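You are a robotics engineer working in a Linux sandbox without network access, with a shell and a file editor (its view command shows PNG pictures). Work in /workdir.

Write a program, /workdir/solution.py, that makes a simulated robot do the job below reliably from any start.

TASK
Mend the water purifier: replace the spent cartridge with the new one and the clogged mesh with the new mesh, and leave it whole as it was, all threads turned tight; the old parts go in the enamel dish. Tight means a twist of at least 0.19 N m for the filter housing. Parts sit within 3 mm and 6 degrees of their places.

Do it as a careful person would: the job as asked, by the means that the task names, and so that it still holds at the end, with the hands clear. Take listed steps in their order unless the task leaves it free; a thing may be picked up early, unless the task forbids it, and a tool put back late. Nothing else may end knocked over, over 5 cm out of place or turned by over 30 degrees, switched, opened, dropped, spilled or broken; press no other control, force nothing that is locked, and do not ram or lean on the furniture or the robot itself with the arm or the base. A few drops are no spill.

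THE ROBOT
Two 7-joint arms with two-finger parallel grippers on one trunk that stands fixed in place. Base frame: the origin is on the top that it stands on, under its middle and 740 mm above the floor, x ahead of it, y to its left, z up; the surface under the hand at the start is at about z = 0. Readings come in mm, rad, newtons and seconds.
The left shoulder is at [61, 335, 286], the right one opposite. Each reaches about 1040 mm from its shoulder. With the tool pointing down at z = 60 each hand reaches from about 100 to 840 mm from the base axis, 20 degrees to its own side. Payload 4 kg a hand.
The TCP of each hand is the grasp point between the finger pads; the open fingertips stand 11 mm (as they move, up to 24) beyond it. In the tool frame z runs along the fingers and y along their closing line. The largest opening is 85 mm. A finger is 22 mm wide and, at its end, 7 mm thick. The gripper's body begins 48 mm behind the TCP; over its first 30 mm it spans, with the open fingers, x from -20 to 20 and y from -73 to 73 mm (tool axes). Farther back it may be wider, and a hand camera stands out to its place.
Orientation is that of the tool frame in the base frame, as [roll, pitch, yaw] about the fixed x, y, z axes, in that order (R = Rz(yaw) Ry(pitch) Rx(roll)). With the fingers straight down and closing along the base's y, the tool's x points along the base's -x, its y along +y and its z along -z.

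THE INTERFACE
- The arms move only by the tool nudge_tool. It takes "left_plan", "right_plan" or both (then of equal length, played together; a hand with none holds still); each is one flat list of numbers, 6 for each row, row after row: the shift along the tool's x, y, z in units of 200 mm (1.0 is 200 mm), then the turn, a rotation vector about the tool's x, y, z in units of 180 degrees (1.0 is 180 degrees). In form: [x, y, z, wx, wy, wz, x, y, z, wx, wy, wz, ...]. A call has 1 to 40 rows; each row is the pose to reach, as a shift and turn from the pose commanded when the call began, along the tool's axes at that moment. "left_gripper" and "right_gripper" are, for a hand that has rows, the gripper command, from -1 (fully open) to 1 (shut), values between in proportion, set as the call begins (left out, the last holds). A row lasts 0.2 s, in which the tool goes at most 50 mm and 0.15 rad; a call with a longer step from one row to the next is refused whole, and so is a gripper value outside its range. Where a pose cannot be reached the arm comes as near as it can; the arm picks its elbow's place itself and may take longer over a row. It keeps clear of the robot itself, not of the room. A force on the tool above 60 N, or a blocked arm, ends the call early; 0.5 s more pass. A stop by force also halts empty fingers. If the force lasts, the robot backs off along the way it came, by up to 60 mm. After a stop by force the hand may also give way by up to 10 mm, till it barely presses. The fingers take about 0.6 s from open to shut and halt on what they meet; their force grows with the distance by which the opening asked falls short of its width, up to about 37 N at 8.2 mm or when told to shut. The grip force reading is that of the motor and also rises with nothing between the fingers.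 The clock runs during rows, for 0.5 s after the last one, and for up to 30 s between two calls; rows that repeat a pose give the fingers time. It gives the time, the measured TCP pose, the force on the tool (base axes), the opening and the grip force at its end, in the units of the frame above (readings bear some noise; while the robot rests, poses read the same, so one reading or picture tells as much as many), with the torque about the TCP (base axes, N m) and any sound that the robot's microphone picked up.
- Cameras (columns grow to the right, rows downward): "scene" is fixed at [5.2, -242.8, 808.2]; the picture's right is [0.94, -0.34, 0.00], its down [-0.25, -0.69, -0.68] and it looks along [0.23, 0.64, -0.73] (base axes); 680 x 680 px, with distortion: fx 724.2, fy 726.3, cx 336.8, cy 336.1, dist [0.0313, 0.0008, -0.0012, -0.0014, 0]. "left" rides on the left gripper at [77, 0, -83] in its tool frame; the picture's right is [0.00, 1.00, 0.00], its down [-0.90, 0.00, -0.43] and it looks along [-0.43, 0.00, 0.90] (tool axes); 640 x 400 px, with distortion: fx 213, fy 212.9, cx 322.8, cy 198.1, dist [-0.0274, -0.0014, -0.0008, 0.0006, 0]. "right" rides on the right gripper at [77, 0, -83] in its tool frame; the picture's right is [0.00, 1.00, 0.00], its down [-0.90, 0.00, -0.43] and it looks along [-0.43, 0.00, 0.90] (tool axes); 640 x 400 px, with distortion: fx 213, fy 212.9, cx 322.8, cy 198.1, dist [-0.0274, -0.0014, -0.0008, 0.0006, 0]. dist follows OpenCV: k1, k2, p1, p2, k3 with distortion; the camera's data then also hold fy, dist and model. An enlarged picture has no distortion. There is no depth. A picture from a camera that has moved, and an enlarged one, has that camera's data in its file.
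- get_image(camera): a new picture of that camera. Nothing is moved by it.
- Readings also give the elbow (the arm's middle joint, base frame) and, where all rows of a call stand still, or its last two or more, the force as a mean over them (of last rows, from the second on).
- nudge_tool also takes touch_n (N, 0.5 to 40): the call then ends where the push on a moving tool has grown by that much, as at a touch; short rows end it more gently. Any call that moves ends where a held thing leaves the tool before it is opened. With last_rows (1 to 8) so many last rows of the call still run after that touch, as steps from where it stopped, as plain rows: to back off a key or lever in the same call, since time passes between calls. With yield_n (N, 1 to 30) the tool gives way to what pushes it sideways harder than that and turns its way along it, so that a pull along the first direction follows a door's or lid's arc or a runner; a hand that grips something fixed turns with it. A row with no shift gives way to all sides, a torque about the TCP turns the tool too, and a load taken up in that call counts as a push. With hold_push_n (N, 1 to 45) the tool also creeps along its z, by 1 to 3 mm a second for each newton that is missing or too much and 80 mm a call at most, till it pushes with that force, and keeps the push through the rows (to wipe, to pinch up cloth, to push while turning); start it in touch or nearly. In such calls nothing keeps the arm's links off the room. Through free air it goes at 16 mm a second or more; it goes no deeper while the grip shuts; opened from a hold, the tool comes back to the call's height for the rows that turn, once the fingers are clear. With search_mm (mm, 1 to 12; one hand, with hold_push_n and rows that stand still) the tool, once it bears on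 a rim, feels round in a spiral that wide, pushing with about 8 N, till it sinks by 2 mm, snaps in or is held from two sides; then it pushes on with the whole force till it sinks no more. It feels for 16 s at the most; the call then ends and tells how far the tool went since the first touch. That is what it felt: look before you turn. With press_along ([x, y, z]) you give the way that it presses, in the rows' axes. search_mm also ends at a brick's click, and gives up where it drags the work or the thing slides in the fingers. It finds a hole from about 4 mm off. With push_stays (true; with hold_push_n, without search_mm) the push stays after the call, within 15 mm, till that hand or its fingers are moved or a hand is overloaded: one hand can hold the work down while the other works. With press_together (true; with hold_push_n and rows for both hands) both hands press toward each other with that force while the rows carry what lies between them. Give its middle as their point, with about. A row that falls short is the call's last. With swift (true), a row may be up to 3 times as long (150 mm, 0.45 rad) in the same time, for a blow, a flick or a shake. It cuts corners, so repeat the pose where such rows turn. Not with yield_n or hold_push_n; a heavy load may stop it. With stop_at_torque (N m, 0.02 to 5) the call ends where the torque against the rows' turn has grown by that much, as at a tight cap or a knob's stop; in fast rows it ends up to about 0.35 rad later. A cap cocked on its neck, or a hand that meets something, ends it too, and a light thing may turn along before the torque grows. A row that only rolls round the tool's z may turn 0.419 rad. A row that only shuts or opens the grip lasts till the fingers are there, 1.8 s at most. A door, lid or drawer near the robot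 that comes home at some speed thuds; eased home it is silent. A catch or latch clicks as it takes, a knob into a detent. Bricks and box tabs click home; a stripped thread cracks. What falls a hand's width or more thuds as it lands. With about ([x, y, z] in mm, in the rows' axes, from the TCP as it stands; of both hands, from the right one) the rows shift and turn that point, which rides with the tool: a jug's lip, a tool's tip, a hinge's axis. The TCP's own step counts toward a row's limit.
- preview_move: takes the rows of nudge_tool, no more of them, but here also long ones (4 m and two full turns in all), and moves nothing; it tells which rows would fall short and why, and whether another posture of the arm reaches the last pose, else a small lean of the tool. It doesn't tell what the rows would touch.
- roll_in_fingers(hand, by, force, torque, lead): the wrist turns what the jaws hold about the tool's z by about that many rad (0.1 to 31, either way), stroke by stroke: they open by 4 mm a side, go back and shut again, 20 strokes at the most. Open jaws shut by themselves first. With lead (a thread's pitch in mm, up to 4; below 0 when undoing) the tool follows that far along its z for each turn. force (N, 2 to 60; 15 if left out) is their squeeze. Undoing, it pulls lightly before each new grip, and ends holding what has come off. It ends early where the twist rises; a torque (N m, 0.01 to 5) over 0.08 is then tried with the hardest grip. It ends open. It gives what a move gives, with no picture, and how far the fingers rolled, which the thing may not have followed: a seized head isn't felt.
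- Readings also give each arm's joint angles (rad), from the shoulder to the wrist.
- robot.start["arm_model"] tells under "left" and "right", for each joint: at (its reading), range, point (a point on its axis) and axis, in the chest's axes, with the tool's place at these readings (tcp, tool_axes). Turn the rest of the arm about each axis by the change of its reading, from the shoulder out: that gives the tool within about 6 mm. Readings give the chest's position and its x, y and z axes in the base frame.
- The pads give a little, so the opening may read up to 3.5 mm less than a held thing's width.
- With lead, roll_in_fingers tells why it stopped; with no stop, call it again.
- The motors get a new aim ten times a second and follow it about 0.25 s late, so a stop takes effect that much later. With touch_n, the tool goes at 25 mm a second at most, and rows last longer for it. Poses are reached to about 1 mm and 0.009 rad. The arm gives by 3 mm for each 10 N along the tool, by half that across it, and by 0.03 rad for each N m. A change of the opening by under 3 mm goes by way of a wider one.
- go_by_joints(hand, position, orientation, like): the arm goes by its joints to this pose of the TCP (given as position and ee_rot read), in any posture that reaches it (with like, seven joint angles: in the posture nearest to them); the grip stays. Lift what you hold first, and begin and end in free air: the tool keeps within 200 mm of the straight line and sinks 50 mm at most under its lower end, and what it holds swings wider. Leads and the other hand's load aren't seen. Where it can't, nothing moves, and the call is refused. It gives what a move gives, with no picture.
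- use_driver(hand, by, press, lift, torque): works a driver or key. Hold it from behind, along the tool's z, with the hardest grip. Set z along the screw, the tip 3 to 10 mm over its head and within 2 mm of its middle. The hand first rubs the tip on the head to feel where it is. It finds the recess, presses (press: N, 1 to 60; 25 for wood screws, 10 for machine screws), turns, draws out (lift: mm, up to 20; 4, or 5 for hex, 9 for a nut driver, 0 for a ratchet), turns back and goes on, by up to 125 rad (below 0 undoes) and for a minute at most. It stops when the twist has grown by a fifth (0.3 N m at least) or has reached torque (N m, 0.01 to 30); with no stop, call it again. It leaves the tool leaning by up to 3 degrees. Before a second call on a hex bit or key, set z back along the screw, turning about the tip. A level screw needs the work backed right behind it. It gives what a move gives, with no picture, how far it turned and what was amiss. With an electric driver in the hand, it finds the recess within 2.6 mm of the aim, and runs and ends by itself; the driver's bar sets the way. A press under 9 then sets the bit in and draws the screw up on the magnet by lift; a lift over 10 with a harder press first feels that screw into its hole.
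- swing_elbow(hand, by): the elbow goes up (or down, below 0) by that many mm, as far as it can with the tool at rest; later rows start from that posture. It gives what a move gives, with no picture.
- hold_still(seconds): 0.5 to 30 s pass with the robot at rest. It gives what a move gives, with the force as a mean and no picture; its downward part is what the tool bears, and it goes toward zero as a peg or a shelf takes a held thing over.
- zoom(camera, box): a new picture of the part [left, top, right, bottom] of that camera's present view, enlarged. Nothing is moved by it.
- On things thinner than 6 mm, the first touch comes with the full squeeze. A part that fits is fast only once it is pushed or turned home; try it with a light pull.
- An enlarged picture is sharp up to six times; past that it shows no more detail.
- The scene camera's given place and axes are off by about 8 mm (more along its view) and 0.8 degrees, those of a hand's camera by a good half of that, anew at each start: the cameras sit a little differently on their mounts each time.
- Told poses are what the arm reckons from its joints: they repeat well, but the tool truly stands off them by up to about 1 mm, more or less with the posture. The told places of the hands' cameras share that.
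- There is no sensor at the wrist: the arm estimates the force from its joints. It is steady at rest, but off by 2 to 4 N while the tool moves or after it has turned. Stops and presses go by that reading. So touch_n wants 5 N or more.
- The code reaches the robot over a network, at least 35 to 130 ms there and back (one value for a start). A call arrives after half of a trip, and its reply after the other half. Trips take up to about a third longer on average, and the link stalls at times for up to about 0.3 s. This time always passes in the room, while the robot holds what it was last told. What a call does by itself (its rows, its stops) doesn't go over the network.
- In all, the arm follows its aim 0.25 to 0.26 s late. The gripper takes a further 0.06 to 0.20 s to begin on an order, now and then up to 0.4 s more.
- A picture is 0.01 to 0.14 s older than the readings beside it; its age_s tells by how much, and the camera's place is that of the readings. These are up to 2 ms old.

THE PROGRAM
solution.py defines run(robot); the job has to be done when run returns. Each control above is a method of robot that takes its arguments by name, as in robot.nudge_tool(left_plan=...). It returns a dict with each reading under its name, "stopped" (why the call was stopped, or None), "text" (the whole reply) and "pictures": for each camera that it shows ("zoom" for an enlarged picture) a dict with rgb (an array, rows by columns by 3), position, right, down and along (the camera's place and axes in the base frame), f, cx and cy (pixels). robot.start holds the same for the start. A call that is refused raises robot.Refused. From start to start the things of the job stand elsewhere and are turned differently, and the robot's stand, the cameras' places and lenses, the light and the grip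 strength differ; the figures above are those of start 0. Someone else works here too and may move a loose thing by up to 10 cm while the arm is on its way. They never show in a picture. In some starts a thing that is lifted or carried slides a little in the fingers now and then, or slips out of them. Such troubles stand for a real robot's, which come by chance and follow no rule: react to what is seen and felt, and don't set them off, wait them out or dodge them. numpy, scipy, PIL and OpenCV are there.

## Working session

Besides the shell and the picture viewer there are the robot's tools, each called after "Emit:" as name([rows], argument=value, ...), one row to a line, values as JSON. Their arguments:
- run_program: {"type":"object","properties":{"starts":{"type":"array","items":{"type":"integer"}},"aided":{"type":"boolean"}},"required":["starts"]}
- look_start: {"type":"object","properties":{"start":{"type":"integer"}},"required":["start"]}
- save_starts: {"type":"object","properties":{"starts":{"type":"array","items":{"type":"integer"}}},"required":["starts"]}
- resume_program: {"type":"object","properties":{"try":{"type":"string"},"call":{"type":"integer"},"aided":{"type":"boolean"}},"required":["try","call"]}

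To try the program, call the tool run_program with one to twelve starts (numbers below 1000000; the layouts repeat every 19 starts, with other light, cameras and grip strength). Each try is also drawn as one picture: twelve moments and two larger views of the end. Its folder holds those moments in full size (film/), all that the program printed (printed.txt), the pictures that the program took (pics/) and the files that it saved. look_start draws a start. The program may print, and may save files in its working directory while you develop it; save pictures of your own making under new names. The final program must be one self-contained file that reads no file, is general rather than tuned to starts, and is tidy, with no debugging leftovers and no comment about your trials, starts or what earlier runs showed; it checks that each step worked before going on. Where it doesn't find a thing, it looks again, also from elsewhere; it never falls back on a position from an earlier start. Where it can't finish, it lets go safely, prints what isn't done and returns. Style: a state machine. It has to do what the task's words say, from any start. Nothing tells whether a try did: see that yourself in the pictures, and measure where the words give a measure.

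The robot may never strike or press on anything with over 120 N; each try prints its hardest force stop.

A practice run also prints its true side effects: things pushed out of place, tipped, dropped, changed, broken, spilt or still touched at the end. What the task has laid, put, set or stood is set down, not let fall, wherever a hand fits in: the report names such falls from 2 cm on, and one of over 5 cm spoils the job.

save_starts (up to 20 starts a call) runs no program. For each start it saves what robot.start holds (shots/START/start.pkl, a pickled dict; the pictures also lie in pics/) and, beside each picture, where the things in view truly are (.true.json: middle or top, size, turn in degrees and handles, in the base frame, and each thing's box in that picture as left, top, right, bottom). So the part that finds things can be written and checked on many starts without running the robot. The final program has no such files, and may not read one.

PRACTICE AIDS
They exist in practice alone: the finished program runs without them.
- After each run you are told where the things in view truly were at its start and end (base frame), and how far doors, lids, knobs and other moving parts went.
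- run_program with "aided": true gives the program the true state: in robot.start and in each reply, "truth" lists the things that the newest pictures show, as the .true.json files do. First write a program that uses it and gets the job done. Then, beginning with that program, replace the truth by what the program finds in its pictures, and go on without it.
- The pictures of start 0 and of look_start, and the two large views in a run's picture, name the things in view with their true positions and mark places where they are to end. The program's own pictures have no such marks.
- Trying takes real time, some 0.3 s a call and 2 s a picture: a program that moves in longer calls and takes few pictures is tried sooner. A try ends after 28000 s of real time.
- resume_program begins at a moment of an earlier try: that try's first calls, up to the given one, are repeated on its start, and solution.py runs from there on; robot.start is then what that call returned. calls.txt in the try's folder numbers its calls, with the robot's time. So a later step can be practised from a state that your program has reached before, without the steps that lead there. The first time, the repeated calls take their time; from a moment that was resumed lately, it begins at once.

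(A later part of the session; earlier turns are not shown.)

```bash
        lowest = (arm.place + self.hold.balls()[:, :3] @ arm.axes.T)[:, 2].min()
        arm.go(shifted(arm.pose, max(CARRY_HEIGHT - lowest, 0) * UP), step=12)

    def check_hold(self):
        if not self.holds(self.part):
            raise Setback(f"the {self.part.name} has slipped out")

    def measure_hold(self):
        """Looks how the part sits in the fingers now."""
        self.check_hold()
        arm, part = self.arm, self.part
        view = self.look([part])
        if fit(Body([part], arm.place, arm.axes), [view], [], (7, 0.5, 18, 0.004, 0.25, 0)) > ENOUGH_EDGES:
            self.hold = Hold(part, arm.place, arm.axes)
        self.hold.follow(arm.place, arm.axes)

    def pose_for(self, spot):
        return self.hold.poses(spot[None], [self.heading])[0]

    def housing_grip(self, heading):
        """The pose that grips the housing at the height to which its thread has brought it."""
        housing = self.table.housing
        self.table.mount(housing, housing.seat - PITCH * np.clip(self.engaged, 0, THREAD) / FULL_TURN)
        return np.r_[housing.world(housing.grip * UP), heading, 0]

    def reach_housing(self, direction):
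        """Sets the open fingers round the housing; gives the first heading and the angle of a stroke."""
        table = self.table
        self.arm.jaws(table.housing.width + PLAY)
        heading, sweep, way = self.planner.strokes(direction)
        self.arm.travel(way)
        if self.glance():
            raise Setback("things have been moved")
        table.measure_purifier(self.look(table.purifier[1:]))
        self.straddle(table.housing, self.housing_grip(heading))
        self.heading = heading
        return heading, sweep

    def grip_housing(self, heading, press):
        """Takes a fresh grip at the start of a stroke, and bears down so that the foot stays put."""
        arm = self.arm
        if self.heading != heading:
            arm.jaws(self.table.housing.width + PLAY)
            arm.roll(heading - self.heading, 3, rest=0)
            self.heading = heading
        arm.line_up(self.housing_grip(heading))
        self.close_on(self.table.housing)
        arm.play(shifted(arm.pose, -press * UP)[None], rest=0)

    def turn_housing(self, angle, **options):
        arm, height = self.arm, self.housing_grip(0)[2]
        before, self.engaged = self.engaged, self.engaged - angle
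        through = arm.roll(angle, self.housing_grip(0)[2] - height, **options)
        if not through:
            angle = angle / 2 + wrap(arm.pose[3] - self.heading - angle / 2)
            self.engaged = before - angle
        self.heading += angle
        if not through and "stop_at_torque" not in options:
            raise Setback(arm.reading["stopped"])
        return through


def run(robot):
    Job(robot).run()
E
python3 - <<'E'
s=open('c_arm.py').read()
s=s.replace('''    def relax(self):''','''    def wait(self, seconds):
        self.reading = self.robot.hold_still(seconds=seconds)
        self.sync()

    def relax(self):''')
open('c_arm.py','w').write(s)
E
cd .. && ./build.sh && cat > wrap.py <<'E'
"""dev wrapper: logs calls, fits and truth; saves snapshots"""
import sys, time, pickle, copy, traceback, os, shutil
import numpy as np, cv2
sys.path.insert(0,'/workdir/dev')
import main as M
from scipy.spatial.transform import Rotation as Rot
NAMES={'new cartridge':'cartridge','new mesh':'mesh','leaflet':'water purifier leaflet','purifier':'purifier foot'}
f=lambda v,d=1:'['+','.join(f'{a:.{d}f}' for a in v)+']'
class Robot:
    def __init__(s,r,log): s.r=r; s.start=r.start; s.Refused=r.Refused; s.log=log; s.n=0; s.truth={}; s.t=0; s.note(r.start); s.job=None
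    def note(s,r):
        s.t=r.get('t',s.t)
        for o in r.get('truth') or []:
            if 'centre' in o: s.truth[o['name']]=dict(o,n=s.n)
    def __getattr__(s,name):
        def call(**k):
            s.n+=1
            try: r=getattr(s.r,name)(**k)
            except s.r.Refused as e: s.log(f'#{s.n} {name} REFUSED {str(e)[:300]}'); raise
            s.note(r); h=s.job.arm.hand if s.job else 'right'
            ex={a:b for a,b in r.items() if not(a.startswith(('left_','right_','chest','stopped ','stops so')) or a in('text','pictures','truth','t') or 'joints allow' in a) and b is not None}
            if name=='preview_move':
                if any('fall short' in a for a in r): s.log(f'#{s.n} preview SHORT {str(ex)[:400]}')
            elif h+'_position' in r:
                R=Rot.from_euler('xyz',r[h+'_ee_rot']).as_matrix(); o={a.replace(h+'_',''):(len(b)//6 if a.endswith('plan') else round(b,2)) for a,b in k.items() if a.endswith('plan') or isinstance(b,(int,float))}
                s.log(f"  #{s.n} {name[:5]} {str(o).replace(' ','').replace(chr(39),'')} {f(r[h+'_position'])} h{np.arctan2(R[0,1],-R[1,1]):.3f} l{np.arctan2(-R[2,0],-R[2,2]):.3f} F{f(r.get(h+'_mean force',r[h+'_wrist_force']))} Tz{r[h+'_wrist_torque'][2]} w{r[h+'_grip_width']} q3 {r[h+'_joint angles'][2]:.2f} "+(str(ex).replace("the force on the tool changed by as much as was asked; the commanded pose now lies on the row's line, as far along as the tool got",'touch')[:300] if ex else ''))
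            return r
        return call
def slim(v):
    v=copy.copy(v); v.slopes={}; v.likenesses={}; v.__dict__.pop('clear',None); v.rgb=None; return v
def instrument(robot):
    out=open('log.txt','w'); t0=time.time(); os.makedirs('snap',exist_ok=True); shutil.copy('/workdir/dev/main.py','main_used.py')
    def log(x): out.write(f'{rb.t:5.0f} {x}\n'); out.flush()
    rb=Robot(robot,log); count=[0,0]; depth=[0]
    def err(t):
        o=rb.truth.get(NAMES.get(t.name,t.name))
        if not o: return ''
        m=t.world([20,2.5,56]) if t.name=='purifier' else t.middle
        return f" err{f(m-o['centre'])} tilt{o['tilt']}"+(f" yaw{o['yaw']:.0f}" if not isinstance(t,M.Part) else '')+('' if o['n']==rb.n else '(old)')
    def desc(t): return f"{t.name} {f(t.place)} "+(f"ax{f(t.axes[:,2],3)}" if isinstance(t,M.Part) else f"yaw{np.degrees(M.bearing(t.axes[:,0])):.1f}")+err(t)
    def snap(kind,**k):
        count[0]+=1; k['views']=[slim(v) for v in k['views']]; pickle.dump(dict(k,kind=kind,truth=rb.truth,n=rb.n),open(f'snap/s{count[0]:03d}.pkl','wb')); return count[0]
    look=M.Arm.look
    def look2(self,*a,**k):
        v=look(self,*a,**k); count[1]+=1; v.file=f'v{count[1]:03d}.png'; v.tool=(self.place,self.axes,self.opening); cv2.imwrite('snap/'+v.file,v.rgb[:,:,::-1]); return v
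    M.Arm.look=look2
    st=lambda things:[(t.name,t.place.copy(),t.axes.copy()) for t in things]
    fit,search,cal=M.fit,M.search,M.calibrate
    def fit2(body,views,screens,span):
        if depth[0]: return fit(body,views,screens,span)
        i=snap('fit',things=st(body.things),pivot=body.pivot,frame=body.frame,views=views,screens=st(screens),span=span,by=sys._getframe(1).f_code.co_name); p=body.things[0].place
        q=fit(body,views,screens,span); log(f's{i} {sys._getframe(1).f_code.co_name} {views[-1].file[:4]} q{q:.2f} d{f((body.things[0].place-p)@body.frame)} '+desc(body.things[0])+(' | '+body.things[-1].name+err(body.things[-1]) if len(body.things)>1 else '')); return q
    def search2(things,views,screens,options):
        i=snap('search',things=st(things),views=views,screens=st(screens)); depth[0]+=1; t=time.time()
        q=search(things,views,screens,options); depth[0]-=1; log(f's{i} SEARCH {len(views)} views q{f(q,2)} {time.time()-t:.0f}s '+desc(things[0])); return q
    def cal2(camera,things,views,screens):
        i=snap('cal',things=st(things),views=views,screens=st(screens)); depth[0]+=1
        q=cal(camera,things,views,screens); depth[0]-=1; log(f's{i} CAL {len(views)} q{q:.2f} {f(camera.error*[1,1,1,1e3,1e3,1e3,1e3])} '+desc(things[-1])); return q
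    M.fit,M.search,M.calibrate=fit2,search2,cal2
    for s in M.State:
        n=s.name.lower()
        if hasattr(M.Job,n) and n!='choose':
            def mk(fn,n):
                def g(self):
                    log(f'== {n.upper()} {self.part.name if self.part else ""} (after call {rb.n}, real {time.time()-t0:.0f}s)')
                    r=[(o,o.robot) for o in (self,self.arm,self.idle)]; ov=self.table.overviews
                    for o,_ in r: o.robot=None
                    self.table.overviews=[slim(v) for v in ov]; pickle.dump(self,open(f'snap/job{rb.n:04d}_{n}.pkl','wb')); self.table.overviews=ov
                    for o,x in r: o.robot=x
                    try: return fn(self)
                    except M.Setback as e: log(f'!! SETBACK {e}'); raise
                return g
            setattr(M.Job,n,mk(getattr(M.Job,n),n))
    return rb,log
def run(robot,job_file=None,state=None,hook=None):
    rb,log=instrument(robot)
    try:
        if job_file:
            job=pickle.load(open(job_file,'rb')); r=robot.hold_still(seconds=.5)
            for o in (job,job.arm,job.idle): o.robot=rb
            job.arm.reading=job.idle.reading=r; job.arm.sync()
            for v in job.table.overviews: v.rgb=cv2.imread(os.path.dirname(job_file)+'/'+v.file)[:,:,::-1].copy()
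            first=[state or 'CHOOSE']; prep=M.Job.prepare
            M.Job.prepare=lambda self:M.State[first.pop()] if first else prep(self)
        else: job=M.Job(rb)
        rb.job=job
        if hook: hook(job,rb,log)
        job.run(); log('END '+str(job.undone()))
    except Exception: log('CRASH '+traceback.format_exc())
    print(' '*3000)
E
cat > /workdir/solution.py <<'E'
import sys; sys.path.insert(0,'/workdir/dev')
import wrap
def run(robot):
    wrap.M.MOST_SETBACKS=4
    wrap.run(robot)
E
cat > t4.py <<'E'
# offline planner check on the true layouts
from util import *
from layouts import things
import sys
for s in range(19):
    class R:
        start=pickle.load(open(f'/workdir/shots/{s}/start.pkl','rb')); Refused=KeyError
        def preview_move(**k): return {}
    j=Job(R); T=things(s); t=j.table; a=j.arm; P=j.planner
    def at(pose): a.reading=dict(a.reading,right_position=pose[:3],right_ee_rot=Rotation.from_matrix(tool_axes(pose)).as_euler('xyz')); a.sync()
    at(j.viewpoint(*OVERVIEWS[0],350))
    T.setdefault('blue tray',dict(centre={1:[295,-305],9:[130,-110]}.get(s),yaw=-90 if s==1 else -135,foot_top_z=[0])); T.setdefault('enamel dish',dict(centre=[250,320],yaw=-90,foot_top_z=[0]))
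    for th,n in ((t.foot,'filter housing'),(t.leaflet,'water purifier leaflet'),(t.dish,'enamel dish'),(t.tray,'blue tray'),(t.cartridge,'cartridge'),(t.mesh,'mesh')):
        th.place=np.array([*T[n]['centre'][:2],0 if th is t.foot else T[n]['foot_top_z'][0]],float); th.axes=np.eye(3) if isinstance(th,Part) else turned(np.radians(T[n]['yaw']))
    for p in t.mounted: t.mount(p,p.seat)
    t.unknown=set(); t.missing=set(); t.bare=lambda p:np.ones(len(p),bool)
    t0=time.time(); out=[]
    try:
        h,sw,way=P.strokes(1); at(way[-1]); out.append(f'sweep {sw:.1f}')
        for part,park in ((t.housing,1),(t.retainer,1),(t.worn[1],0),(t.worn[0],0),*[(p,0) for p in t.wanted]):
            lean,h,way=P.pick(part,park)
            if part is t.housing and park: lean=0
            g=P.grips(part,lean,np.array([h])); hold=Hold(part,g[0,:3],tool_axes(g[0])); c=P.clearance(g,hand_balls(part.width+PLAY),[part]+t.mounted)[0]; t.unmount(part); t.held=part
            at(shifted(g[0],(CARRY_HEIGHT-part.place[2])*UP)); spot,h2,way=P.deliver(hold,park); at(way[-1]); part.place=spot; t.held=None
            if not park and part in t.wanted: t.mount(part,part.seat)
            out.append(f"{part.name.split()[-1][:4]} l{lean} c{c:.0f} e{a.ease(g[0]):.1f}"+(f" ({spot[0]:.0f},{spot[1]:.0f})" if park else ''))
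    except Setback as e: out.append('!!'+str(e))
    print(s,f'{time.time()-t0:.0f}s',' | '.join(out),flush=True)
E
timeout 570 python3 t4.py
```

```text
0 3s sweep 3.9 | hous l0 c54 e1.0 (265,-72) | reta l0 c58 e1.0 (67,180) | mesh l-0.25 c39 e1.0 | cart l-0.5 c36 e1.0 | cart l0 c43 e1.0 | mesh l0 c53 e1.0 | reta l0 c25 e1.0 | hous l0 c69 e1.0
1 4s sweep 2.1 | hous l0 c35 e1.0 (89,153) | reta l0.25 c32 e1.0 (251,-45) | mesh l0 c37 e1.0 | cart l0 c38 e1.0 | cart l0.5 c54 e1.0 | mesh l0 c42 e0.8 | reta l0.25 c27 e1.0 | hous l0 c35 e1.0
2 4s sweep 3.9 | hous l0 c36 e1.0 (354,111) | reta l0 c48 e1.0 (66,165) | mesh l-0.25 c42 e0.9 | cart l0 c35 e1.0 | cart l0 c51 e0.8 | mesh l0.25 c42 e1.0 | reta l0 c25 e1.0 | hous l0 c39 e1.0
3 1s sweep 3.9 | !!no place for the filter housing is within reach
4 4s sweep 3.9 | hous l0 c45 e1.0 (77,166) | reta l0 c53 e1.0 (383,-86) | mesh l0 c39 e1.0 | cart l0 c44 e1.0 | cart l0 c41 e1.0 | mesh l0.25 c53 e1.0 | reta l0 c25 e1.0 | hous l0 c39 e1.0
5 2s sweep 3.9 | hous l0 c57 e1.0 (337,184) | reta l0.25 c59 e1.0 (391,-212) | mesh l-0.25 c42 e1.0 | cart l-0.25 c54 e1.0 | cart l0.25 c50 e0.6 | mesh l0 c45 e1.0 | reta l0.25 c27 e1.0 | hous l0 c36 e1.0
6 3s sweep 3.9 | hous l0 c49 e1.0 (333,45) | reta l0 c55 e1.0 (63,171) | mesh l0 c43 e1.0 | cart l-0.25 c36 e1.0 | cart l0.25 c34 e0.6 | mesh l0 c31 e0.5 | reta l0 c25 e1.0 | hous l0 c53 e1.0
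7 3s sweep 3.9 | hous l0 c51 e1.0 (247,-91) | reta l0 c51 e1.0 (409,-181) | mesh l-0.25 c47 e1.0 | cart l-0.5 c29 e1.0 | cart l0 c48 e1.0 | mesh l0 c53 e1.0 | reta l0 c25 e0.9 | hous l0 c81 e1.0
8 4s sweep 3.9 | hous l0 c41 e1.0 (73,166) | reta l0 c51 e1.0 (361,112) | mesh l-0.25 c49 e0.9 | cart l0 c40 e1.0 | cart l0 c58 e0.9 | mesh l0.25 c27 e1.0 | reta l0 c25 e1.0 | hous l0 c38 e1.0
9 3s sweep 3.9 | hous l0 c44 e1.0 (223,296) | reta l0 c55 e1.0 (61,206) | mesh l-0.25 c42 e1.0 | cart l0 c43 e1.0 | cart l0 c39 e1.0 | mesh l0.5 c38 e1.0 | reta l0.25 c27 e1.0 | hous l0 c47 e1.0
10 2s sweep 3.9 | hous l0 c54 e1.0 (345,156) | reta l0 c58 e1.0 (75,138) | mesh l-0.25 c47 e1.0 | cart l-0.25 c44 e1.0 | cart l0.75 c36 e1.0 | mesh l0 c55 e0.8 | reta l0 c25 e1.0 | hous l0 c53 e1.0
11 2s sweep 3.9 | hous l0 c58 e1.0 (225,279) | reta l0 c60 e1.0 (99,153) | mesh l-0.25 c44 e1.0 | cart l-0.5 c29 e1.0 | cart l0 c33 e1.0 | mesh l0.25 c29 e1.0 | reta l0 c25 e1.0 | hous l0 c54 e1.0
12 4s sweep 3.9 | hous l0 c44 e1.0 (189,202) | reta l0 c55 e1.0 (387,58) | mesh l-0.25 c43 e1.0 | cart l0 c42 e1.0 | cart l0.25 c25 e0.8 | mesh l0.75 c22 e1.0 | reta l0 c25 e1.0 | hous l0 c60 e1.0
13 2s sweep 3.9 | hous l0 c57 e1.0 (384,81) | reta l0.25 c65 e1.0 (258,351) | mesh l-0.25 c42 e1.0 | cart l-0.5 c32 e0.9 | cart l0 c40 e1.0 | mesh l0.5 c51 e1.0 | reta l0.25 c27 e1.0 | hous l0 c39 e1.0
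14 4s sweep 3.9 | hous l0 c44 e1.0 (76,171) | reta l0 c52 e1.0 (382,9) | mesh l-0.25 c48 e0.9 | cart l0 c42 e1.0 | cart l0.5 c37 e0.8 | mesh l0.25 c41 e1.0 | reta l0 c25 e1.0 | hous l0 c34 e1.0
15 4s sweep 3.9 | hous l0 c53 e1.0 (365,-153) | reta l0 c57 e1.0 (77,189) | mesh l-0.25 c46 e1.0 | cart l-0.25 c51 e1.0 | cart l0 c45 e1.0 | mesh l0 c39 e1.0 | reta l0 c25 e1.0 | hous l0 c38 e1.0
16 4s sweep 3.9 | hous l0 c45 e1.0 (233,-81) | reta l0 c53 e1.0 (71,189) | mesh l-0.25 c46 e1.0 | cart l0 c44 e1.0 | cart l0.25 c55 e1.0 | mesh l0 c45 e1.0 | reta l0 c25 e1.0 | hous l0 c58 e1.0
17 4s sweep 3.9 | hous l0 c46 e1.0 (64,165) | reta l0 c53 e1.0 (460,-303) | mesh l-0.25 c39 e1.0 | cart l0 c44 e1.0 | cart l0 c39 e1.0 | mesh l0 c32 e0.9 | reta l0 c25 e1.0 | hous l0 c36 e1.0
18 3s sweep 3.9 | hous l0 c40 e1.0 (318,98) | reta l0.25 c51 e1.0 (210,368) | mesh l-0.25 c36 e1.0 | cart l-0.5 c45 e1.0 | cart l0.5 c35 e1.0 | mesh l0.5 c6 e0.9 | reta l0.25 c27 e1.0 | hous l0 c60 e1.0
```

```bash
cd /workdir; ls; ls dev dev/src; wc -l dev/src/*; cat solution.py; cat dev/build.sh
```

```text
dev
pics
runs
shots
solution.py
start0
view
dev:
__pycache__
build.sh
cal.pkl
fitdims.py
last.sh
layouts.py
main.py
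mont.py
ortho.py
rect.py
src
t1.py
t2.py
t3.py
t4.py
util.py
vis0.py
wrap.py
xlib.py
ylib.py

dev/src:
a_shapes.py
b_vision.py
c_arm.py
d_room.py
e_job.py
  308 dev/src/a_shapes.py
  320 dev/src/b_vision.py
  218 dev/src/c_arm.py
  330 dev/src/d_room.py
  433 dev/src/e_job.py
 1609 total
import sys; sys.path.insert(0,'/workdir/dev')
import wrap
def run(robot):
    wrap.M.MOST_SETBACKS=4
    wrap.run(robot)
#!/bin/sh
cat /workdir/dev/src/*.py > /workdir/dev/main.py
```

```bash
cd /workdir; cat dev/src/a_shapes.py dev/src/b_vision.py
```

```text
"""Mends the water purifier.

One hand does the work while the other waits high up. The hand's camera finds each thing by its
colours and then measures it by fitting the outline of a small model; the camera's mount is first
calibrated on the purifier. A state machine (class Job) then takes the purifier apart, stands the
old parts in the enamel dish, builds it up with the new ones and turns the housing tight.

Lengths are in mm and angles in rad. A pose of the tool is [x, y, z, heading, lean]: the heading
points to the camera's side, and the lean tips the wrist that way about the level closing line.
"""
from enum import Enum, auto
from functools import cached_property

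import cv2
import numpy as np
from scipy.spatial import ConvexHull
from scipy.spatial.transform import Rotation

UP = np.array([0.0, 0.0, 1.0])
FULL_TURN = 2 * np.pi


# ---------------------------------------------------------------- geometry

def unit(vectors):
    return vectors / np.maximum(np.linalg.norm(vectors, axis=-1, keepdims=True), 1e-9)


def wrap(angle):
    return (angle + np.pi) % FULL_TURN - np.pi


def bearing(vectors):
    return np.arctan2(vectors[..., 1], vectors[..., 0])


def toward(angle):
    return np.stack([np.cos(angle), np.sin(angle), np.zeros_like(angle)], -1)


def apart(a, b):
    """The distance between places as seen from above."""
    return np.linalg.norm(a[..., :2] - b[..., :2], axis=-1)


def turned(heading, tilt=0.0):
    return Rotation.from_euler("ZY", np.stack(np.broadcast_arrays(heading, tilt), -1)).as_matrix()


def grid(*ranges):
    return np.stack(np.meshgrid(*ranges, indexing="ij"), -1).reshape(-1, len(ranges)).astype(float)


def loop(radius, height, half=(0, 0), at=(0, 0), count=48):
    """The corners of a level circle or, with half, of a rectangle rounded by that circle."""
    way = toward((np.arange(count) + 0.5) * FULL_TURN / count)
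    return radius * way + np.sign(way) * [*half, 0] + [*at, height]


def along(corners, gap):
    """Evenly spaced points on a closed line, and its direction at each."""
    sides = np.roll(corners, -1, 0) - corners
    ends = np.r_[0, np.cumsum(np.linalg.norm(sides, axis=1))]
    marks = np.arange(gap / 2, ends[-1], gap)
    side = np.searchsorted(ends, marks) - 1
    ways = unit(sides)[side]
    return corners[side] + ways * (marks - ends[side])[:, None], ways


class Lump:
    """A convex solid."""

    def __init__(self, *corners):
        self.corners = np.vstack(corners)
        faces = np.unique(ConvexHull(self.corners).equations.round(5), axis=0)
        self.normals, self.offsets = faces[:, :3], faces[:, 3]
        self.low, self.high = self.corners.min(0), self.corners.max(0)

    def gap(self, points):
        """How far the points are from the solid, at least."""
        gap = np.linalg.norm(points - np.clip(points, self.low, self.high), axis=-1)
        near = gap < 80
        by_faces = (points[near] @ self.normals.T + self.offsets).max(-1)
        gap[near] = np.where(by_faces > 0, np.maximum(by_faces, gap[near]), by_faces)
        return gap

    def hides(self, points, eye):
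        outside = points @ self.normals.T + self.offsets + 0.15
        rate = (eye - points) @ self.normals.T
        crossing = -outside / np.where(abs(rate) < 1e-9, 1e-9, rate)
        return np.where(rate < 0, crossing, 0).max(1) < np.where(rate >= 0, crossing, 1).min(1)

    def silhouette(self, eye):
        rays = unit(self.corners - eye)
        ahead = unit(unit(rays.min(0) + rays.max(0)) + unit(rays.mean(0)))
        across = unit(np.cross(ahead, [0.3, 0.5, 0.8]))
        flat = np.c_[rays @ across, rays @ np.cross(ahead, across)]
        return self.corners[ConvexHull(flat / np.maximum(rays @ ahead, 0.02)[:, None]).vertices]


def lathe(*profile, **rectangle):
    return Lump(*[loop(radius, height, **rectangle) for radius, height in profile])


# ---------------------------------------------------------------- the things of the job

WOOD = (180, 134, 84)
WHITE = (190, 175, 158)
TRAY_BLUE = (105, 135, 148)
BAND_BLUE = (48, 70, 95)
CAP_BLUE = (48, 88, 140)
GREEN = (48, 100, 52)
ORANGE = (200, 95, 35)
PLEATS = (150, 128, 105)
WIRE = (100, 82, 62)
FADED_BLUE = (95, 115, 130)
OLIVE = (85, 85, 45)
SILT = (90, 68, 42)
GREY = (100, 95, 92)


class Thing:
    """A rigid thing: its model in its own frame and, once it is found, its place and axes.

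    Its outline is that of the lumps plus the lines; fittings only hide and obstruct. The paint
    lists (colour, spots, their normals), with the most telling colour first.
    """

    def __init__(self, name, lumps=(), lines=(), fittings=(), paint=(), gap=1.0):
        self.name, self.lumps, self.lines, self.paint, self.step = name, lumps, lines, paint, gap
        self.solids = [*lumps, *fittings]
        self.place, self.axes = np.zeros(3), np.eye(3)
        corners = np.vstack([solid.corners for solid in self.solids])
        self.low, self.high = corners.min(0), corners.max(0)

    def world(self, points):
        return np.asarray(points, float) @ self.axes.T + self.place

    def local(self, points):
        return (points - self.place) @ self.axes

    @property
    def middle(self):
        return self.world((self.low + self.high) / 2)

    def gap(self, points):
        points = self.local(points)
        return np.min([solid.gap(points) for solid in self.solids], 0)

    def covers(self, points, margin=0):
        """Whether the points lie over its footprint, widened by the margin."""
        points = self.local(points)
        return ((points > self.low - margin) & (points < self.high + margin))[..., :2].all(-1)

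    def hides(self, points, eye):
        hidden = np.zeros(len(points), bool)
        miss = np.linalg.norm(np.cross(unit(points - eye), self.middle - eye), axis=1)
        near = miss < np.linalg.norm(self.high - self.low) / 2
        if near.any():
            points, eye = self.local(points[near]), self.local(eye)
            hidden[near] = np.any([solid.hides(points, eye) for solid in self.solids], 0)
        return hidden

    def edges(self, eye):
        lines = [*self.lines, *[lump.silhouette(self.local(eye)) for lump in self.lumps]]
        points, ways = map(np.vstack, zip(*[along(line, self.step) for line in lines]))
        return self.world(points), ways @ self.axes.T


class Part(Thing):
    """A round part of the purifier, with its origin in the middle of its underside.

    seat is the height of that origin in the purifier; the fingers take it at the height grip,
    where it has that width, and stay above the height ledge.
    """

    def __init__(self, name, seat, grip, width, ledge=0, **model):
        super().__init__(name, **model)
        self.seat, self.grip, self.width, self.ledge = seat, grip, width, ledge
        self.radius, self.height = self.high[0], self.high[2]

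    @property
    def top(self):
        return max(self.world(lump.corners)[:, 2].max() for lump in self.lumps)


def coat(colour, sides=(), tops=(), bottoms=()):
    """Paint on rings (radius, height) that face outward, up and down."""
    spots = [loop(*ring, count=10) for ring in (*sides, *tops, *bottoms)]
    facing = [(1, 0)] * len(sides) + [(0, 1)] * len(tops) + [(0, -1)] * len(bottoms)
    return colour, np.vstack(spots), np.vstack([loop(*ring, count=10) for ring in facing])


def patch(colour, *spots):
    spots = np.vstack(spots)
    return colour, spots, np.tile(UP, (len(spots), 1))


def make_cartridge(name, caps, pleats):
    return Part(
        name, seat=30, grip=82, width=38,
        lumps=[lathe((18.9, 0), (18.9, 89.9), (16.8, 92)), lathe((6, 92), (6, 99.3), (4.3, 101))],
        lines=[loop(18.9, 81.5), loop(18.9, 14)],
        paint=[coat(caps, [(19, 7), (19, 87)], [(12, 92)], [(13, 0)]),
               coat(pleats, [(19, 25), (19, 48), (19, 70)])])


def make_mesh(name, rings, wire):
    return Part(
        name, seat=30, grip=71, width=44,
        lumps=[lathe((21.3, 0), (22, 0.7), (22, 79.3), (21.3, 80))],
        lines=[loop(20.5, 80), loop(20.5, 0), loop(22, 72.4), loop(22, 7.6)],
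        paint=[coat(rings, [(22, 4), (22, 76)], [(20.8, 80)], [(20.8, 0)]),
               coat(wire, [(22, 20), (22, 40), (22, 60)])])


def make_retainer():
    return Part(
        "retainer", seat=122, grip=12, width=28, ledge=6.5,
        lumps=[lathe((21.3, 0), (22.1, 0.8), (22.1, 4.5), (21.3, 5.3)),
               lathe((14, 5.3), (14, 17.2), (13.2, 18))],
        lines=[loop(6.3, 18), loop(6.3, 0)],
        paint=[coat(ORANGE, [(14, 12)], [(10, 18), (19, 5.3)], [(10, 0), (19, 0)])])


def make_housing():
    dome = [(22.4 + 7.8 * np.cos(a), 117.7 + 6.3 * np.sin(a)) for a in np.linspace(0, np.pi / 2, 6)]
    return Part(
        "filter housing", seat=39, grip=100, width=60, gap=1.3,
        lumps=[lathe((30.2, 0), *dome)],
        paint=[coat(BAND_BLUE, [(30, 94), (30, 103)]),
               coat(WHITE, tops=[(21, 124)]),
               coat(PLEATS, [(30, 15), (30, 45), (30, 75)])])


def make_neck():
    return Thing(
        "neck",
        lumps=[lathe((26.6, 30), (26.6, 41.8), (25.9, 42.5)), lathe((6, 42.5), (6, 43.7), (3.7, 46))],
        lines=[loop(24.6, 42.5)], paint=[coat(GREY, tops=[(20, 42.5)])])


def make_foot():
    plan = dict(half=(55, 28), at=(20, 0))
    return Thing(
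        "purifier", gap=3,
        lumps=[lathe((27.5, 0), (30, 2.5), (30, 27.5), (27.5, 30), **plan)],
        fittings=[lathe((10, 30), (10, 112), at=(80, 20)), Lump(grid((76, 97), (-72, 20), (70, 112)))],
        paint=[patch(WHITE, along(loop(20, 30, **plan), 25)[0]),
               patch(WOOD, along(loop(46, 15, **plan), 25)[0])])


def make_tray(name, colour, length, height):
    x, y = length / 2, 75
    plan = dict(half=(x - 16, y - 16))
    walls = [Lump(grid((-x + 6, x - 6), (side * y, side * (y - 4)), (0, height - 1))) for side in (-1, 1)]
    walls += [Lump(grid((side * x, side * (x - 4)), (-y + 6, y - 6), (0, height - 1))) for side in (-1, 1)]
    tray = Thing(
        name, gap=3, fittings=walls,
        paint=[patch(colour, along(loop(4, height / 2, **plan), 35)[0], grid((-30, 30), (-25, 25), 4)),
               patch(WOOD, along(loop(22 + height / 3, height / 2, **plan), 25)[0])])
    tray.lumps = [lathe((12, 0), (16, 5), (16, height), **plan)]
    return tray


def make_leaflet():
    def sheet(across, upward):
        return np.array([[x, -96.5 + 148.5 * v, 265 * v] for x, v in grid(across, upward)])

    return Thing(
        "leaflet", gap=6, lines=[sheet((-210, 210), (0, 1))[[0, 1, 3, 2]]],
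        fittings=[Lump(sheet((-210, 210), (0, 1)), grid((-210, 210), 96.5, 0))],
        paint=[patch(WHITE, sheet(np.linspace(-195, 195, 6), (0.05, 0.4, 0.8))),
               patch(WOOD, grid(np.linspace(-200, 200, 9), -112, 0), sheet((-228, 228), (0, 0.1, 0.2)))])


def make_wall():
    """The space behind the leaflet, in the leaflet's frame."""
    return Thing("wall", fittings=[Lump(grid((-900, 900), (110, 600), (0, 1000)))])


def make_stand(shoulders, waiting):
    """What stands of the robot among the things: its mast, its columns and the waiting hand."""
    mast = [lathe((50, 0), (50, 110)), Lump(grid((-70, 110), (-35, 35), (70, 125))),
            lathe((24, 110), (24, 900), at=(10, 0))]
    columns = [lathe((48, 0), (48, 340), at=shoulder[:2]) for shoulder in shoulders]
    hand = Lump(waiting + grid((-300, 70), (-90, 90), (-30, 300)))
    return Thing("stand", fittings=[*mast, *columns, hand])


def fingertip(opening):
    """How far the fingertips stand beyond the TCP."""
    return 24 - 13 * (np.clip(opening, 0, 85) / 85) ** 2.4


def hand_balls(opening):
    """The hand as balls [x, y, z, radius] in the tool frame."""
    pad, tip = opening / 2, fingertip(opening)
    half = np.vstack([
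        grid((-7.5, 0, 7.5), pad + 3.5, tip - np.array([3.5, 11, 18.5, 26, 33.5]), 3.5),
        [[0, pad + 8, tip - 40, 15], [0, pad + 13, tip - 54, 19], [0, pad + 13, tip - 72, 20],
         [0, pad / 2 + 12, -54, 16], [0, 20, -70, 24], [62, 26, -165, 23]]])
    middle = np.vstack([
        [[0, 0, -75, 30], [0, 0, -105, 42], [0, 0, -135, 42], [84, 0, -98, 22], [55, 0, -115, 16]],
        grid(0, 0, np.arange(-310, -160, 35), 48)])
    return np.vstack([half, half * [1, -1, 1, 1], middle])


# ---------------------------------------------------------------- seeing

def tint(rgb):
    """Redness, blueness and brightness, on log scales."""
    red, green, blue = np.moveaxis(np.log(np.asarray(rgb, np.float32) + 6), -1, 0)
    return np.stack([red - green, blue - green, (red + green + blue) / 3], -1)


class Camera:
    """What is learnt about a hand's camera: its mount's shift, turn and scale, and its colour cast."""

    def __init__(self):
        self.error = np.zeros(7)
        self.cast = np.zeros(3, np.float32)

    def balance(self, views):
        """Takes the colour cast from the table, which fills most of the views."""
        ground = grid(np.arange(50, 450, 6), np.arange(-300, 400, 6), 0)
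        tints = np.vstack([tint(view.rgb[view.pixels(ground[view.shows(ground)])]) for view in views])
        mode = np.median(tints, 0)
        for _ in range(20):
            mode = np.median(tints[np.linalg.norm((tints - mode)[:, :2], axis=1) < 0.15], 0)
        self.cast = mode - tint(WOOD)


class View:
    """A picture freed of distortion, with the camera's pose and the fingers that stand in it."""

    def __init__(self, picture, camera, fingers):
        self.camera, self.fingers = camera, fingers
        self.told_eye = np.array(picture["position"], float)
        told_axes = np.array([picture["right"], picture["down"], picture["along"]], float).T
        self.told_axes = Rotation.from_matrix(told_axes).as_matrix()
        self.focus = np.array([picture["f"], picture.get("fy", picture["f"])], float)
        self.centre = np.array([picture["cx"], picture["cy"]], float)
        self.rgb = np.ascontiguousarray(picture["rgb"], np.uint8)
        self.size = np.array(self.rgb.shape[1::-1])
        if picture.get("dist") is not None:
            lens = np.vstack([np.c_[np.diag(self.focus), self.centre], UP])
            self.rgb = cv2.undistort(self.rgb, lens, np.array(picture["dist"], float))
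        self.slopes, self.likenesses = {}, {}

    @property
    def eye(self):
        return self.told_eye + self.told_axes @ self.camera.error[:3]

    def project(self, points):
        axes = self.told_axes @ cv2.Rodrigues(self.camera.error[3:6])[0]
        rays = ((points - self.eye).reshape(-1, 3) @ axes).reshape(points.shape)
        focus = self.focus * (1 + self.camera.error[6])
        return rays[..., :2] / np.maximum(rays[..., 2:], 1) * focus + self.centre

    def within(self, spots):
        return (np.minimum(spots[..., 0], spots[..., 1]) > 3) \
            & (spots[..., 0] < self.size[0] - 4) & (spots[..., 1] < self.size[1] - 4)

    def pixels(self, points):
        spots = np.clip(self.project(points) + 0.5, 0, self.size - 1).astype(int)
        return spots[..., 1], spots[..., 0]

    def grain(self, point):
        """The size of a pixel at that point."""
        return max((point - self.eye) @ self.told_axes[:, 2], 30) / self.focus[0]

    @cached_property
    def clear(self):
        """The pixels that are neither on the border nor hidden by the fingers."""
        mask = np.zeros(self.rgb.shape[:2], np.uint8)
        mask[4:-4, 4:-4] = 1
        sphere = np.vstack([loop(np.cos(a), np.sin(a), count=12) for a in np.linspace(-1.4, 1.4, 7)])
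        for ball in self.fingers:
            spots = np.clip(self.project(ball[:3] + sphere * (ball[3] + 2)), -9999, 9999)
            cv2.fillConvexPoly(mask, cv2.convexHull(spots.astype(np.int32)), 0)
        return mask > 0

    def shows(self, points, screens=()):
        shown = self.clear[self.pixels(points)]
        for screen in screens:
            shown[shown] = ~screen.hides(points[shown], self.eye)
        return shown

    def likeness(self, colour):
        """For each pixel, from 0 to 1, how much it is of that colour."""
        if colour not in self.likenesses:
            wanted = tint(colour)
            off = tint(cv2.GaussianBlur(self.rgb, (0, 0), 0.6)) - self.camera.cast - wanted
            hue = (wanted - tint(WHITE))[:2]
            depth = np.linalg.norm(hue)
            way = unit(hue) if depth > 0.1 else unit((tint(WOOD) - tint(WHITE))[:2])
            distance = (off[..., :2] @ way / (0.13 + 0.22 * depth)) ** 2 \
                + (off[..., :2] @ [way[1], -way[0]] / (0.07 + 0.16 * depth)) ** 2 + (off[..., 2] / 0.6) ** 2
            self.likenesses[colour] = (self.clear / (1 + distance ** 2 / 2)).astype(np.float32)
        return self.likenesses[colour]

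    def slope(self, spots, normals, blur):
        """How sharply the colour changes across a line at the spots, less its change along it."""
        if blur not in self.slopes:
            smooth = np.log(cv2.GaussianBlur(self.rgb.astype(np.float32), (0, 0), blur) + 25)
            gain = np.hypot(blur, 1) / np.sqrt(2) / 8
            self.slopes[blur] = [cv2.Sobel(smooth, -1, 1 - i, i, scale=gain) for i in (0, 1)]
        spots, normals = spots.astype(np.float32), normals.astype(np.float32)
        right, down = [cv2.remap(part, spots, None, cv2.INTER_LINEAR) for part in self.slopes[blur]]
        across = np.linalg.norm(right * normals[..., :1] + down * normals[..., 1:], axis=-1)
        lengthwise = np.linalg.norm(right * normals[..., 1:] - down * normals[..., :1], axis=-1)
        return np.maximum(across - lengthwise, 0)


class Outline:
    """The points of the things' edges that a view should show."""

    def __init__(self, view, things, screens):
        points, ways = map(np.vstack, zip(*[thing.edges(view.eye) for thing in things]))
        bare = ~np.any([thing.hides(points, view.eye) for thing in things], 0)
        points, ways = points[bare], ways[bare]
        shown = view.shows(points, screens)
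        self.view, self.points, self.share = view, points[shown], shown.sum() / max(len(shown), 1)
        self.spots = view.project(self.points)
        ways = unit(view.project(self.points + 0.1 * ways[shown]) - self.spots)
        self.normals = ways[:, ::-1] * [1, -1]
        self.weights = np.zeros(len(self.points))

    def snap(self, blur):
        """Moves each spot to the nearest strong edge of the picture and weighs it by that edge."""
        if len(self.points):
            steps = np.arange(-8, 9) / 2 * blur
            normals = self.normals[:, None]
            slopes = self.view.slope(self.spots[:, None] + steps[:, None] * normals, normals, blur)
            before, here, after = slopes[:, :-2], slopes[:, 1:-1], slopes[:, 2:]
            peaks = here * (here >= before) * (here > after) * np.exp(-(steps[1:-1] / blur) ** 2 / 8)
            best = np.arange(len(peaks)), peaks.argmax(1)
            bend = np.maximum(2 * here - before - after, 1e-9)
            shift = steps[1:-1] + np.clip((after - before) / bend, -1, 1) * blur / 4
            self.spots = self.spots + shift[best][:, None] * self.normals
            self.weights = (peaks[best] > 0) * here[best] ** 2 / (here[best] ** 2 + 0.02 ** 2)
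        return self

    def misses(self, points):
        return ((self.view.project(points) - self.spots) * self.normals).sum(1)


def solve(misses, weights, start, scales):
    """Robust least squares for values that are each expected at 0, give or take 1."""
    values, unity = start.copy(), np.eye(len(start))
    for scale in scales:
        miss = misses(values)
        rates = np.array([(misses(values + 1e-3 * way) - miss) / 1e-3 for way in unity])
        weighted = rates * 0.1 * weights / (scale ** 2 + miss ** 2)
        values -= np.linalg.solve(weighted @ rates.T + unity, weighted @ miss + values)
    return values


class Body:
    """Things that move as one, by a shift and a turn (six values) in a frame about a pivot."""

    def __init__(self, things, pivot=None, frame=None):
        self.things, self.homes = things, [(thing.place, thing.axes) for thing in things]
        self.pivot = things[0].place if pivot is None else pivot
        self.frame = np.eye(3) if frame is None else frame

    def motion(self, values):
        turn = Rotation.from_rotvec(values[..., 3:] @ self.frame.T).as_matrix()
        return turn, self.pivot - turn @ self.pivot + values[..., :3] @ self.frame.T

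    def put(self, values):
        turn, shift = self.motion(values)
        for thing, (place, axes) in zip(self.things, self.homes):
            thing.place, thing.axes = turn @ place + shift, turn @ axes

    def carry(self, points, old, new):
        """Where points of the body go when it changes from the old values to the new."""
        (old_turn, old_shift), (turn, shift) = self.motion(old), self.motion(new)
        return (points - old_shift) @ old_turn @ np.swapaxes(turn, -1, -2) + shift[..., None, :]


def agreement(things, views, screens):
    """The share of the things' edges that the views confirm."""
    outlines = [Outline(view, things, screens).snap(1) for view in views]
    hits = np.concatenate([o.weights / (1 + (o.misses(o.points) / 1.3) ** 4) for o in outlines])
    return hits.sum() / (len(hits) + 15)


def guesses(body, outlines, span):
    """The few best of a grid of poses within the span, and the blur that suits its spacing."""
    lever = np.sqrt(((np.vstack([o.points for o in outlines]) - body.pivot) ** 2).sum(1).mean())
    grain = min(o.view.grain(o.points.mean(0)) for o in outlines)
    for blur in (1, 2, 3, 4, 6, 9):
        counts = (span * np.repeat([1, 0.7 * lever], 3) / (1.6 * blur * grain)).astype(int)
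        if np.prod(2.0 * counts + 1) * len(outlines) < 12000:
            break
    poses = grid(*[np.arange(-n, n + 1) * width / max(n, 1) for n, width in zip(counts, span)])
    scores = np.zeros(len(poses))
    for outline in outlines:
        some = slice(None, None, 1 + len(outline.points) // 130)
        for batch in np.array_split(np.arange(len(poses)), 1 + len(poses) // 4000):
            spots = outline.view.project(body.carry(outline.points[some], np.zeros(6), poses[batch]))
            slopes = outline.view.slope(spots, outline.normals[some], blur)
            scores[batch] += (slopes / (slopes + 0.03)).sum(1)
    best = []
    while len(best) < 3 and scores.max() > 0:
        best.append(poses[scores.argmax()])
        scores[(abs(poses - best[-1]) * counts <= 1.5 * span).all(1)] = 0
    return best, blur


def fit(body, views, screens, span):
    """Moves the body onto the edges in the views, by about the span at most; gives the agreement."""
    span, things = np.array(span, float), body.things
    screens = [screen for screen in screens if screen not in things]
    outlines = [o for o in (Outline(view, things, screens) for view in views) if len(o.points) > 12]
    if not outlines:
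        return 0.0
    views = [outline.view for outline in outlines]
    starts, coarse = guesses(body, outlines, span)
    results = []
    for start, first in [(np.zeros(6), 1)] + [(start, coarse) for start in starts]:
        values = start / np.maximum(span, 1e-9)
        for blur in (first, (first + 1) // 2, 1, 1):
            now = values * span
            body.put(now)
            outlines = [Outline(view, things, screens).snap(blur) for view in views]
            values = solve(
                lambda new: np.concatenate([o.misses(body.carry(o.points, now, new * span)) for o in outlines]),
                np.concatenate([o.weights for o in outlines]), values, (1.5 * blur, 0.7 * blur))
        body.put(values * span)
        results.append((agreement(things, views, screens) * (abs(values).max() < 3), values * span))
    quality, values = max(results, key=lambda result: result[0])
    body.put(values)
    return quality


def calibrate(camera, things, views, screens):
    """Finds the camera's error from views of the same things; gives the agreement reached."""
    screens = [screen for screen in screens if screen not in things]
    body, outlines = Body(things), []
    for view in views:
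        fit(body, [view], screens, (14, 14, 10, 0, 0, 0.02))
        outlines.append(Outline(view, things, screens).snap(1))
        points = things[0].local(outlines[-1].points)
        body.put(np.zeros(6))
        outlines[-1].points = things[0].world(points)
    spread = np.array([10, 10, 0.7, 0.003, 0.003, 0.05, 5, 5, 5, 0.01, 0.01, 0.01, 0.002])
    values, now = np.zeros(13), np.zeros(6)

    def misses(new):
        pose, camera.error = np.split(new * spread, [6])
        return np.concatenate([o.misses(body.carry(o.points, now, pose)) for o in outlines])

    for scales in ((20, 8, 4, 2, 2), (2, 1.5), (1.5, 1.5)):
        values = solve(misses, np.concatenate([o.weights for o in outlines]), values, scales)
        now, camera.error = np.split(values * spread, [6])
        body.put(now)
        outlines = [Outline(view, things, screens).snap(1) for view in views]
    return agreement(things, views, screens)


def paint_scores(paint, views, places, axes):
    """The places at which the views best show that paint, and how well they do."""
    scores = np.ones(len(places))
    for colour, spots, normals in paint:
        shown, seen = np.full(len(places), 0.3), np.full(len(places), 1.5)
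        for view in views:
            facing = unit(view.eye - places - axes @ spots.mean(0)) @ axes @ normals.T > 0.2
            pixels = view.pixels(places[:, None] + spots @ axes.T)
            shown += (view.likeness(colour)[pixels] * facing).sum(1)
            seen += (view.clear[pixels] * facing).sum(1)
        scores = scores * (shown / seen) ** (1 / len(paint))
        best = np.argsort(-scores)[:max(200, len(places) // 8)]
        places, scores = places[best], scores[best]
    return places, scores


def paint_of(things):
    """The paint of things that move as one, in the frame of the first, less what they cover."""
    first, paint = things[0], []
    for thing in reversed(things):
        for colour, spots, normals in thing.paint:
            spots, normals = thing.world(spots), normals @ thing.axes.T
            bare = np.ones(len(spots), bool)
            for other in things:
                bare &= other.gap(spots + normals) > 0
            if bare.any():
                paint.append((colour, first.local(spots[bare]), normals[bare] @ first.axes))
    return paint


def search(things, views, screens, options):
    """Puts the things where the views best show them, among the options (places, axes).

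    Gives how well the edges and the colours agree there.
    """
    first, paint = things[0], paint_of(things)
    members = [(thing, first.local(thing.place), first.axes.T @ thing.axes) for thing in things]
    size = np.linalg.norm(first.high - first.low)

    def put(place, axes):
        for thing, offset, turn in members:
            thing.place, thing.axes = place + axes @ offset, axes @ turn

    ranked = []
    for places, axes in options:
        places, scores = paint_scores(paint, views, places, axes)
        ranked += [(score, place, axes) for place, score in zip(places[:200], scores)]
    ranked.sort(key=lambda entry: -entry[0])
    tried, results = [], []
    for score, place, axes in ranked:
        if len(tried) == 6 or score < 0.6 * ranked[0][0]:
            break
        ends = place + np.array([first.low, first.high]) @ axes.T
        if all(np.linalg.norm(ends - other, axis=1).max() > size / 6 for other in tried):
            tried.append(ends)
            put(place, axes)
            turn = 0 if isinstance(first, Part) and abs(axes[2, 2]) > 0.99 else 0.14
            edges = fit(Body(things, first.middle), views, screens, (8 + size / 50,) * 2 + (1, 0, 0, turn))
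            colours = paint_scores(paint, views, first.place[None], first.axes)[1][0]
            results.append((edges, colours, first.place, first.axes))
    edges, colours, place, axes = max(results, key=lambda result: result[0] * result[1])
    put(place, axes)
    return edges, colours
```

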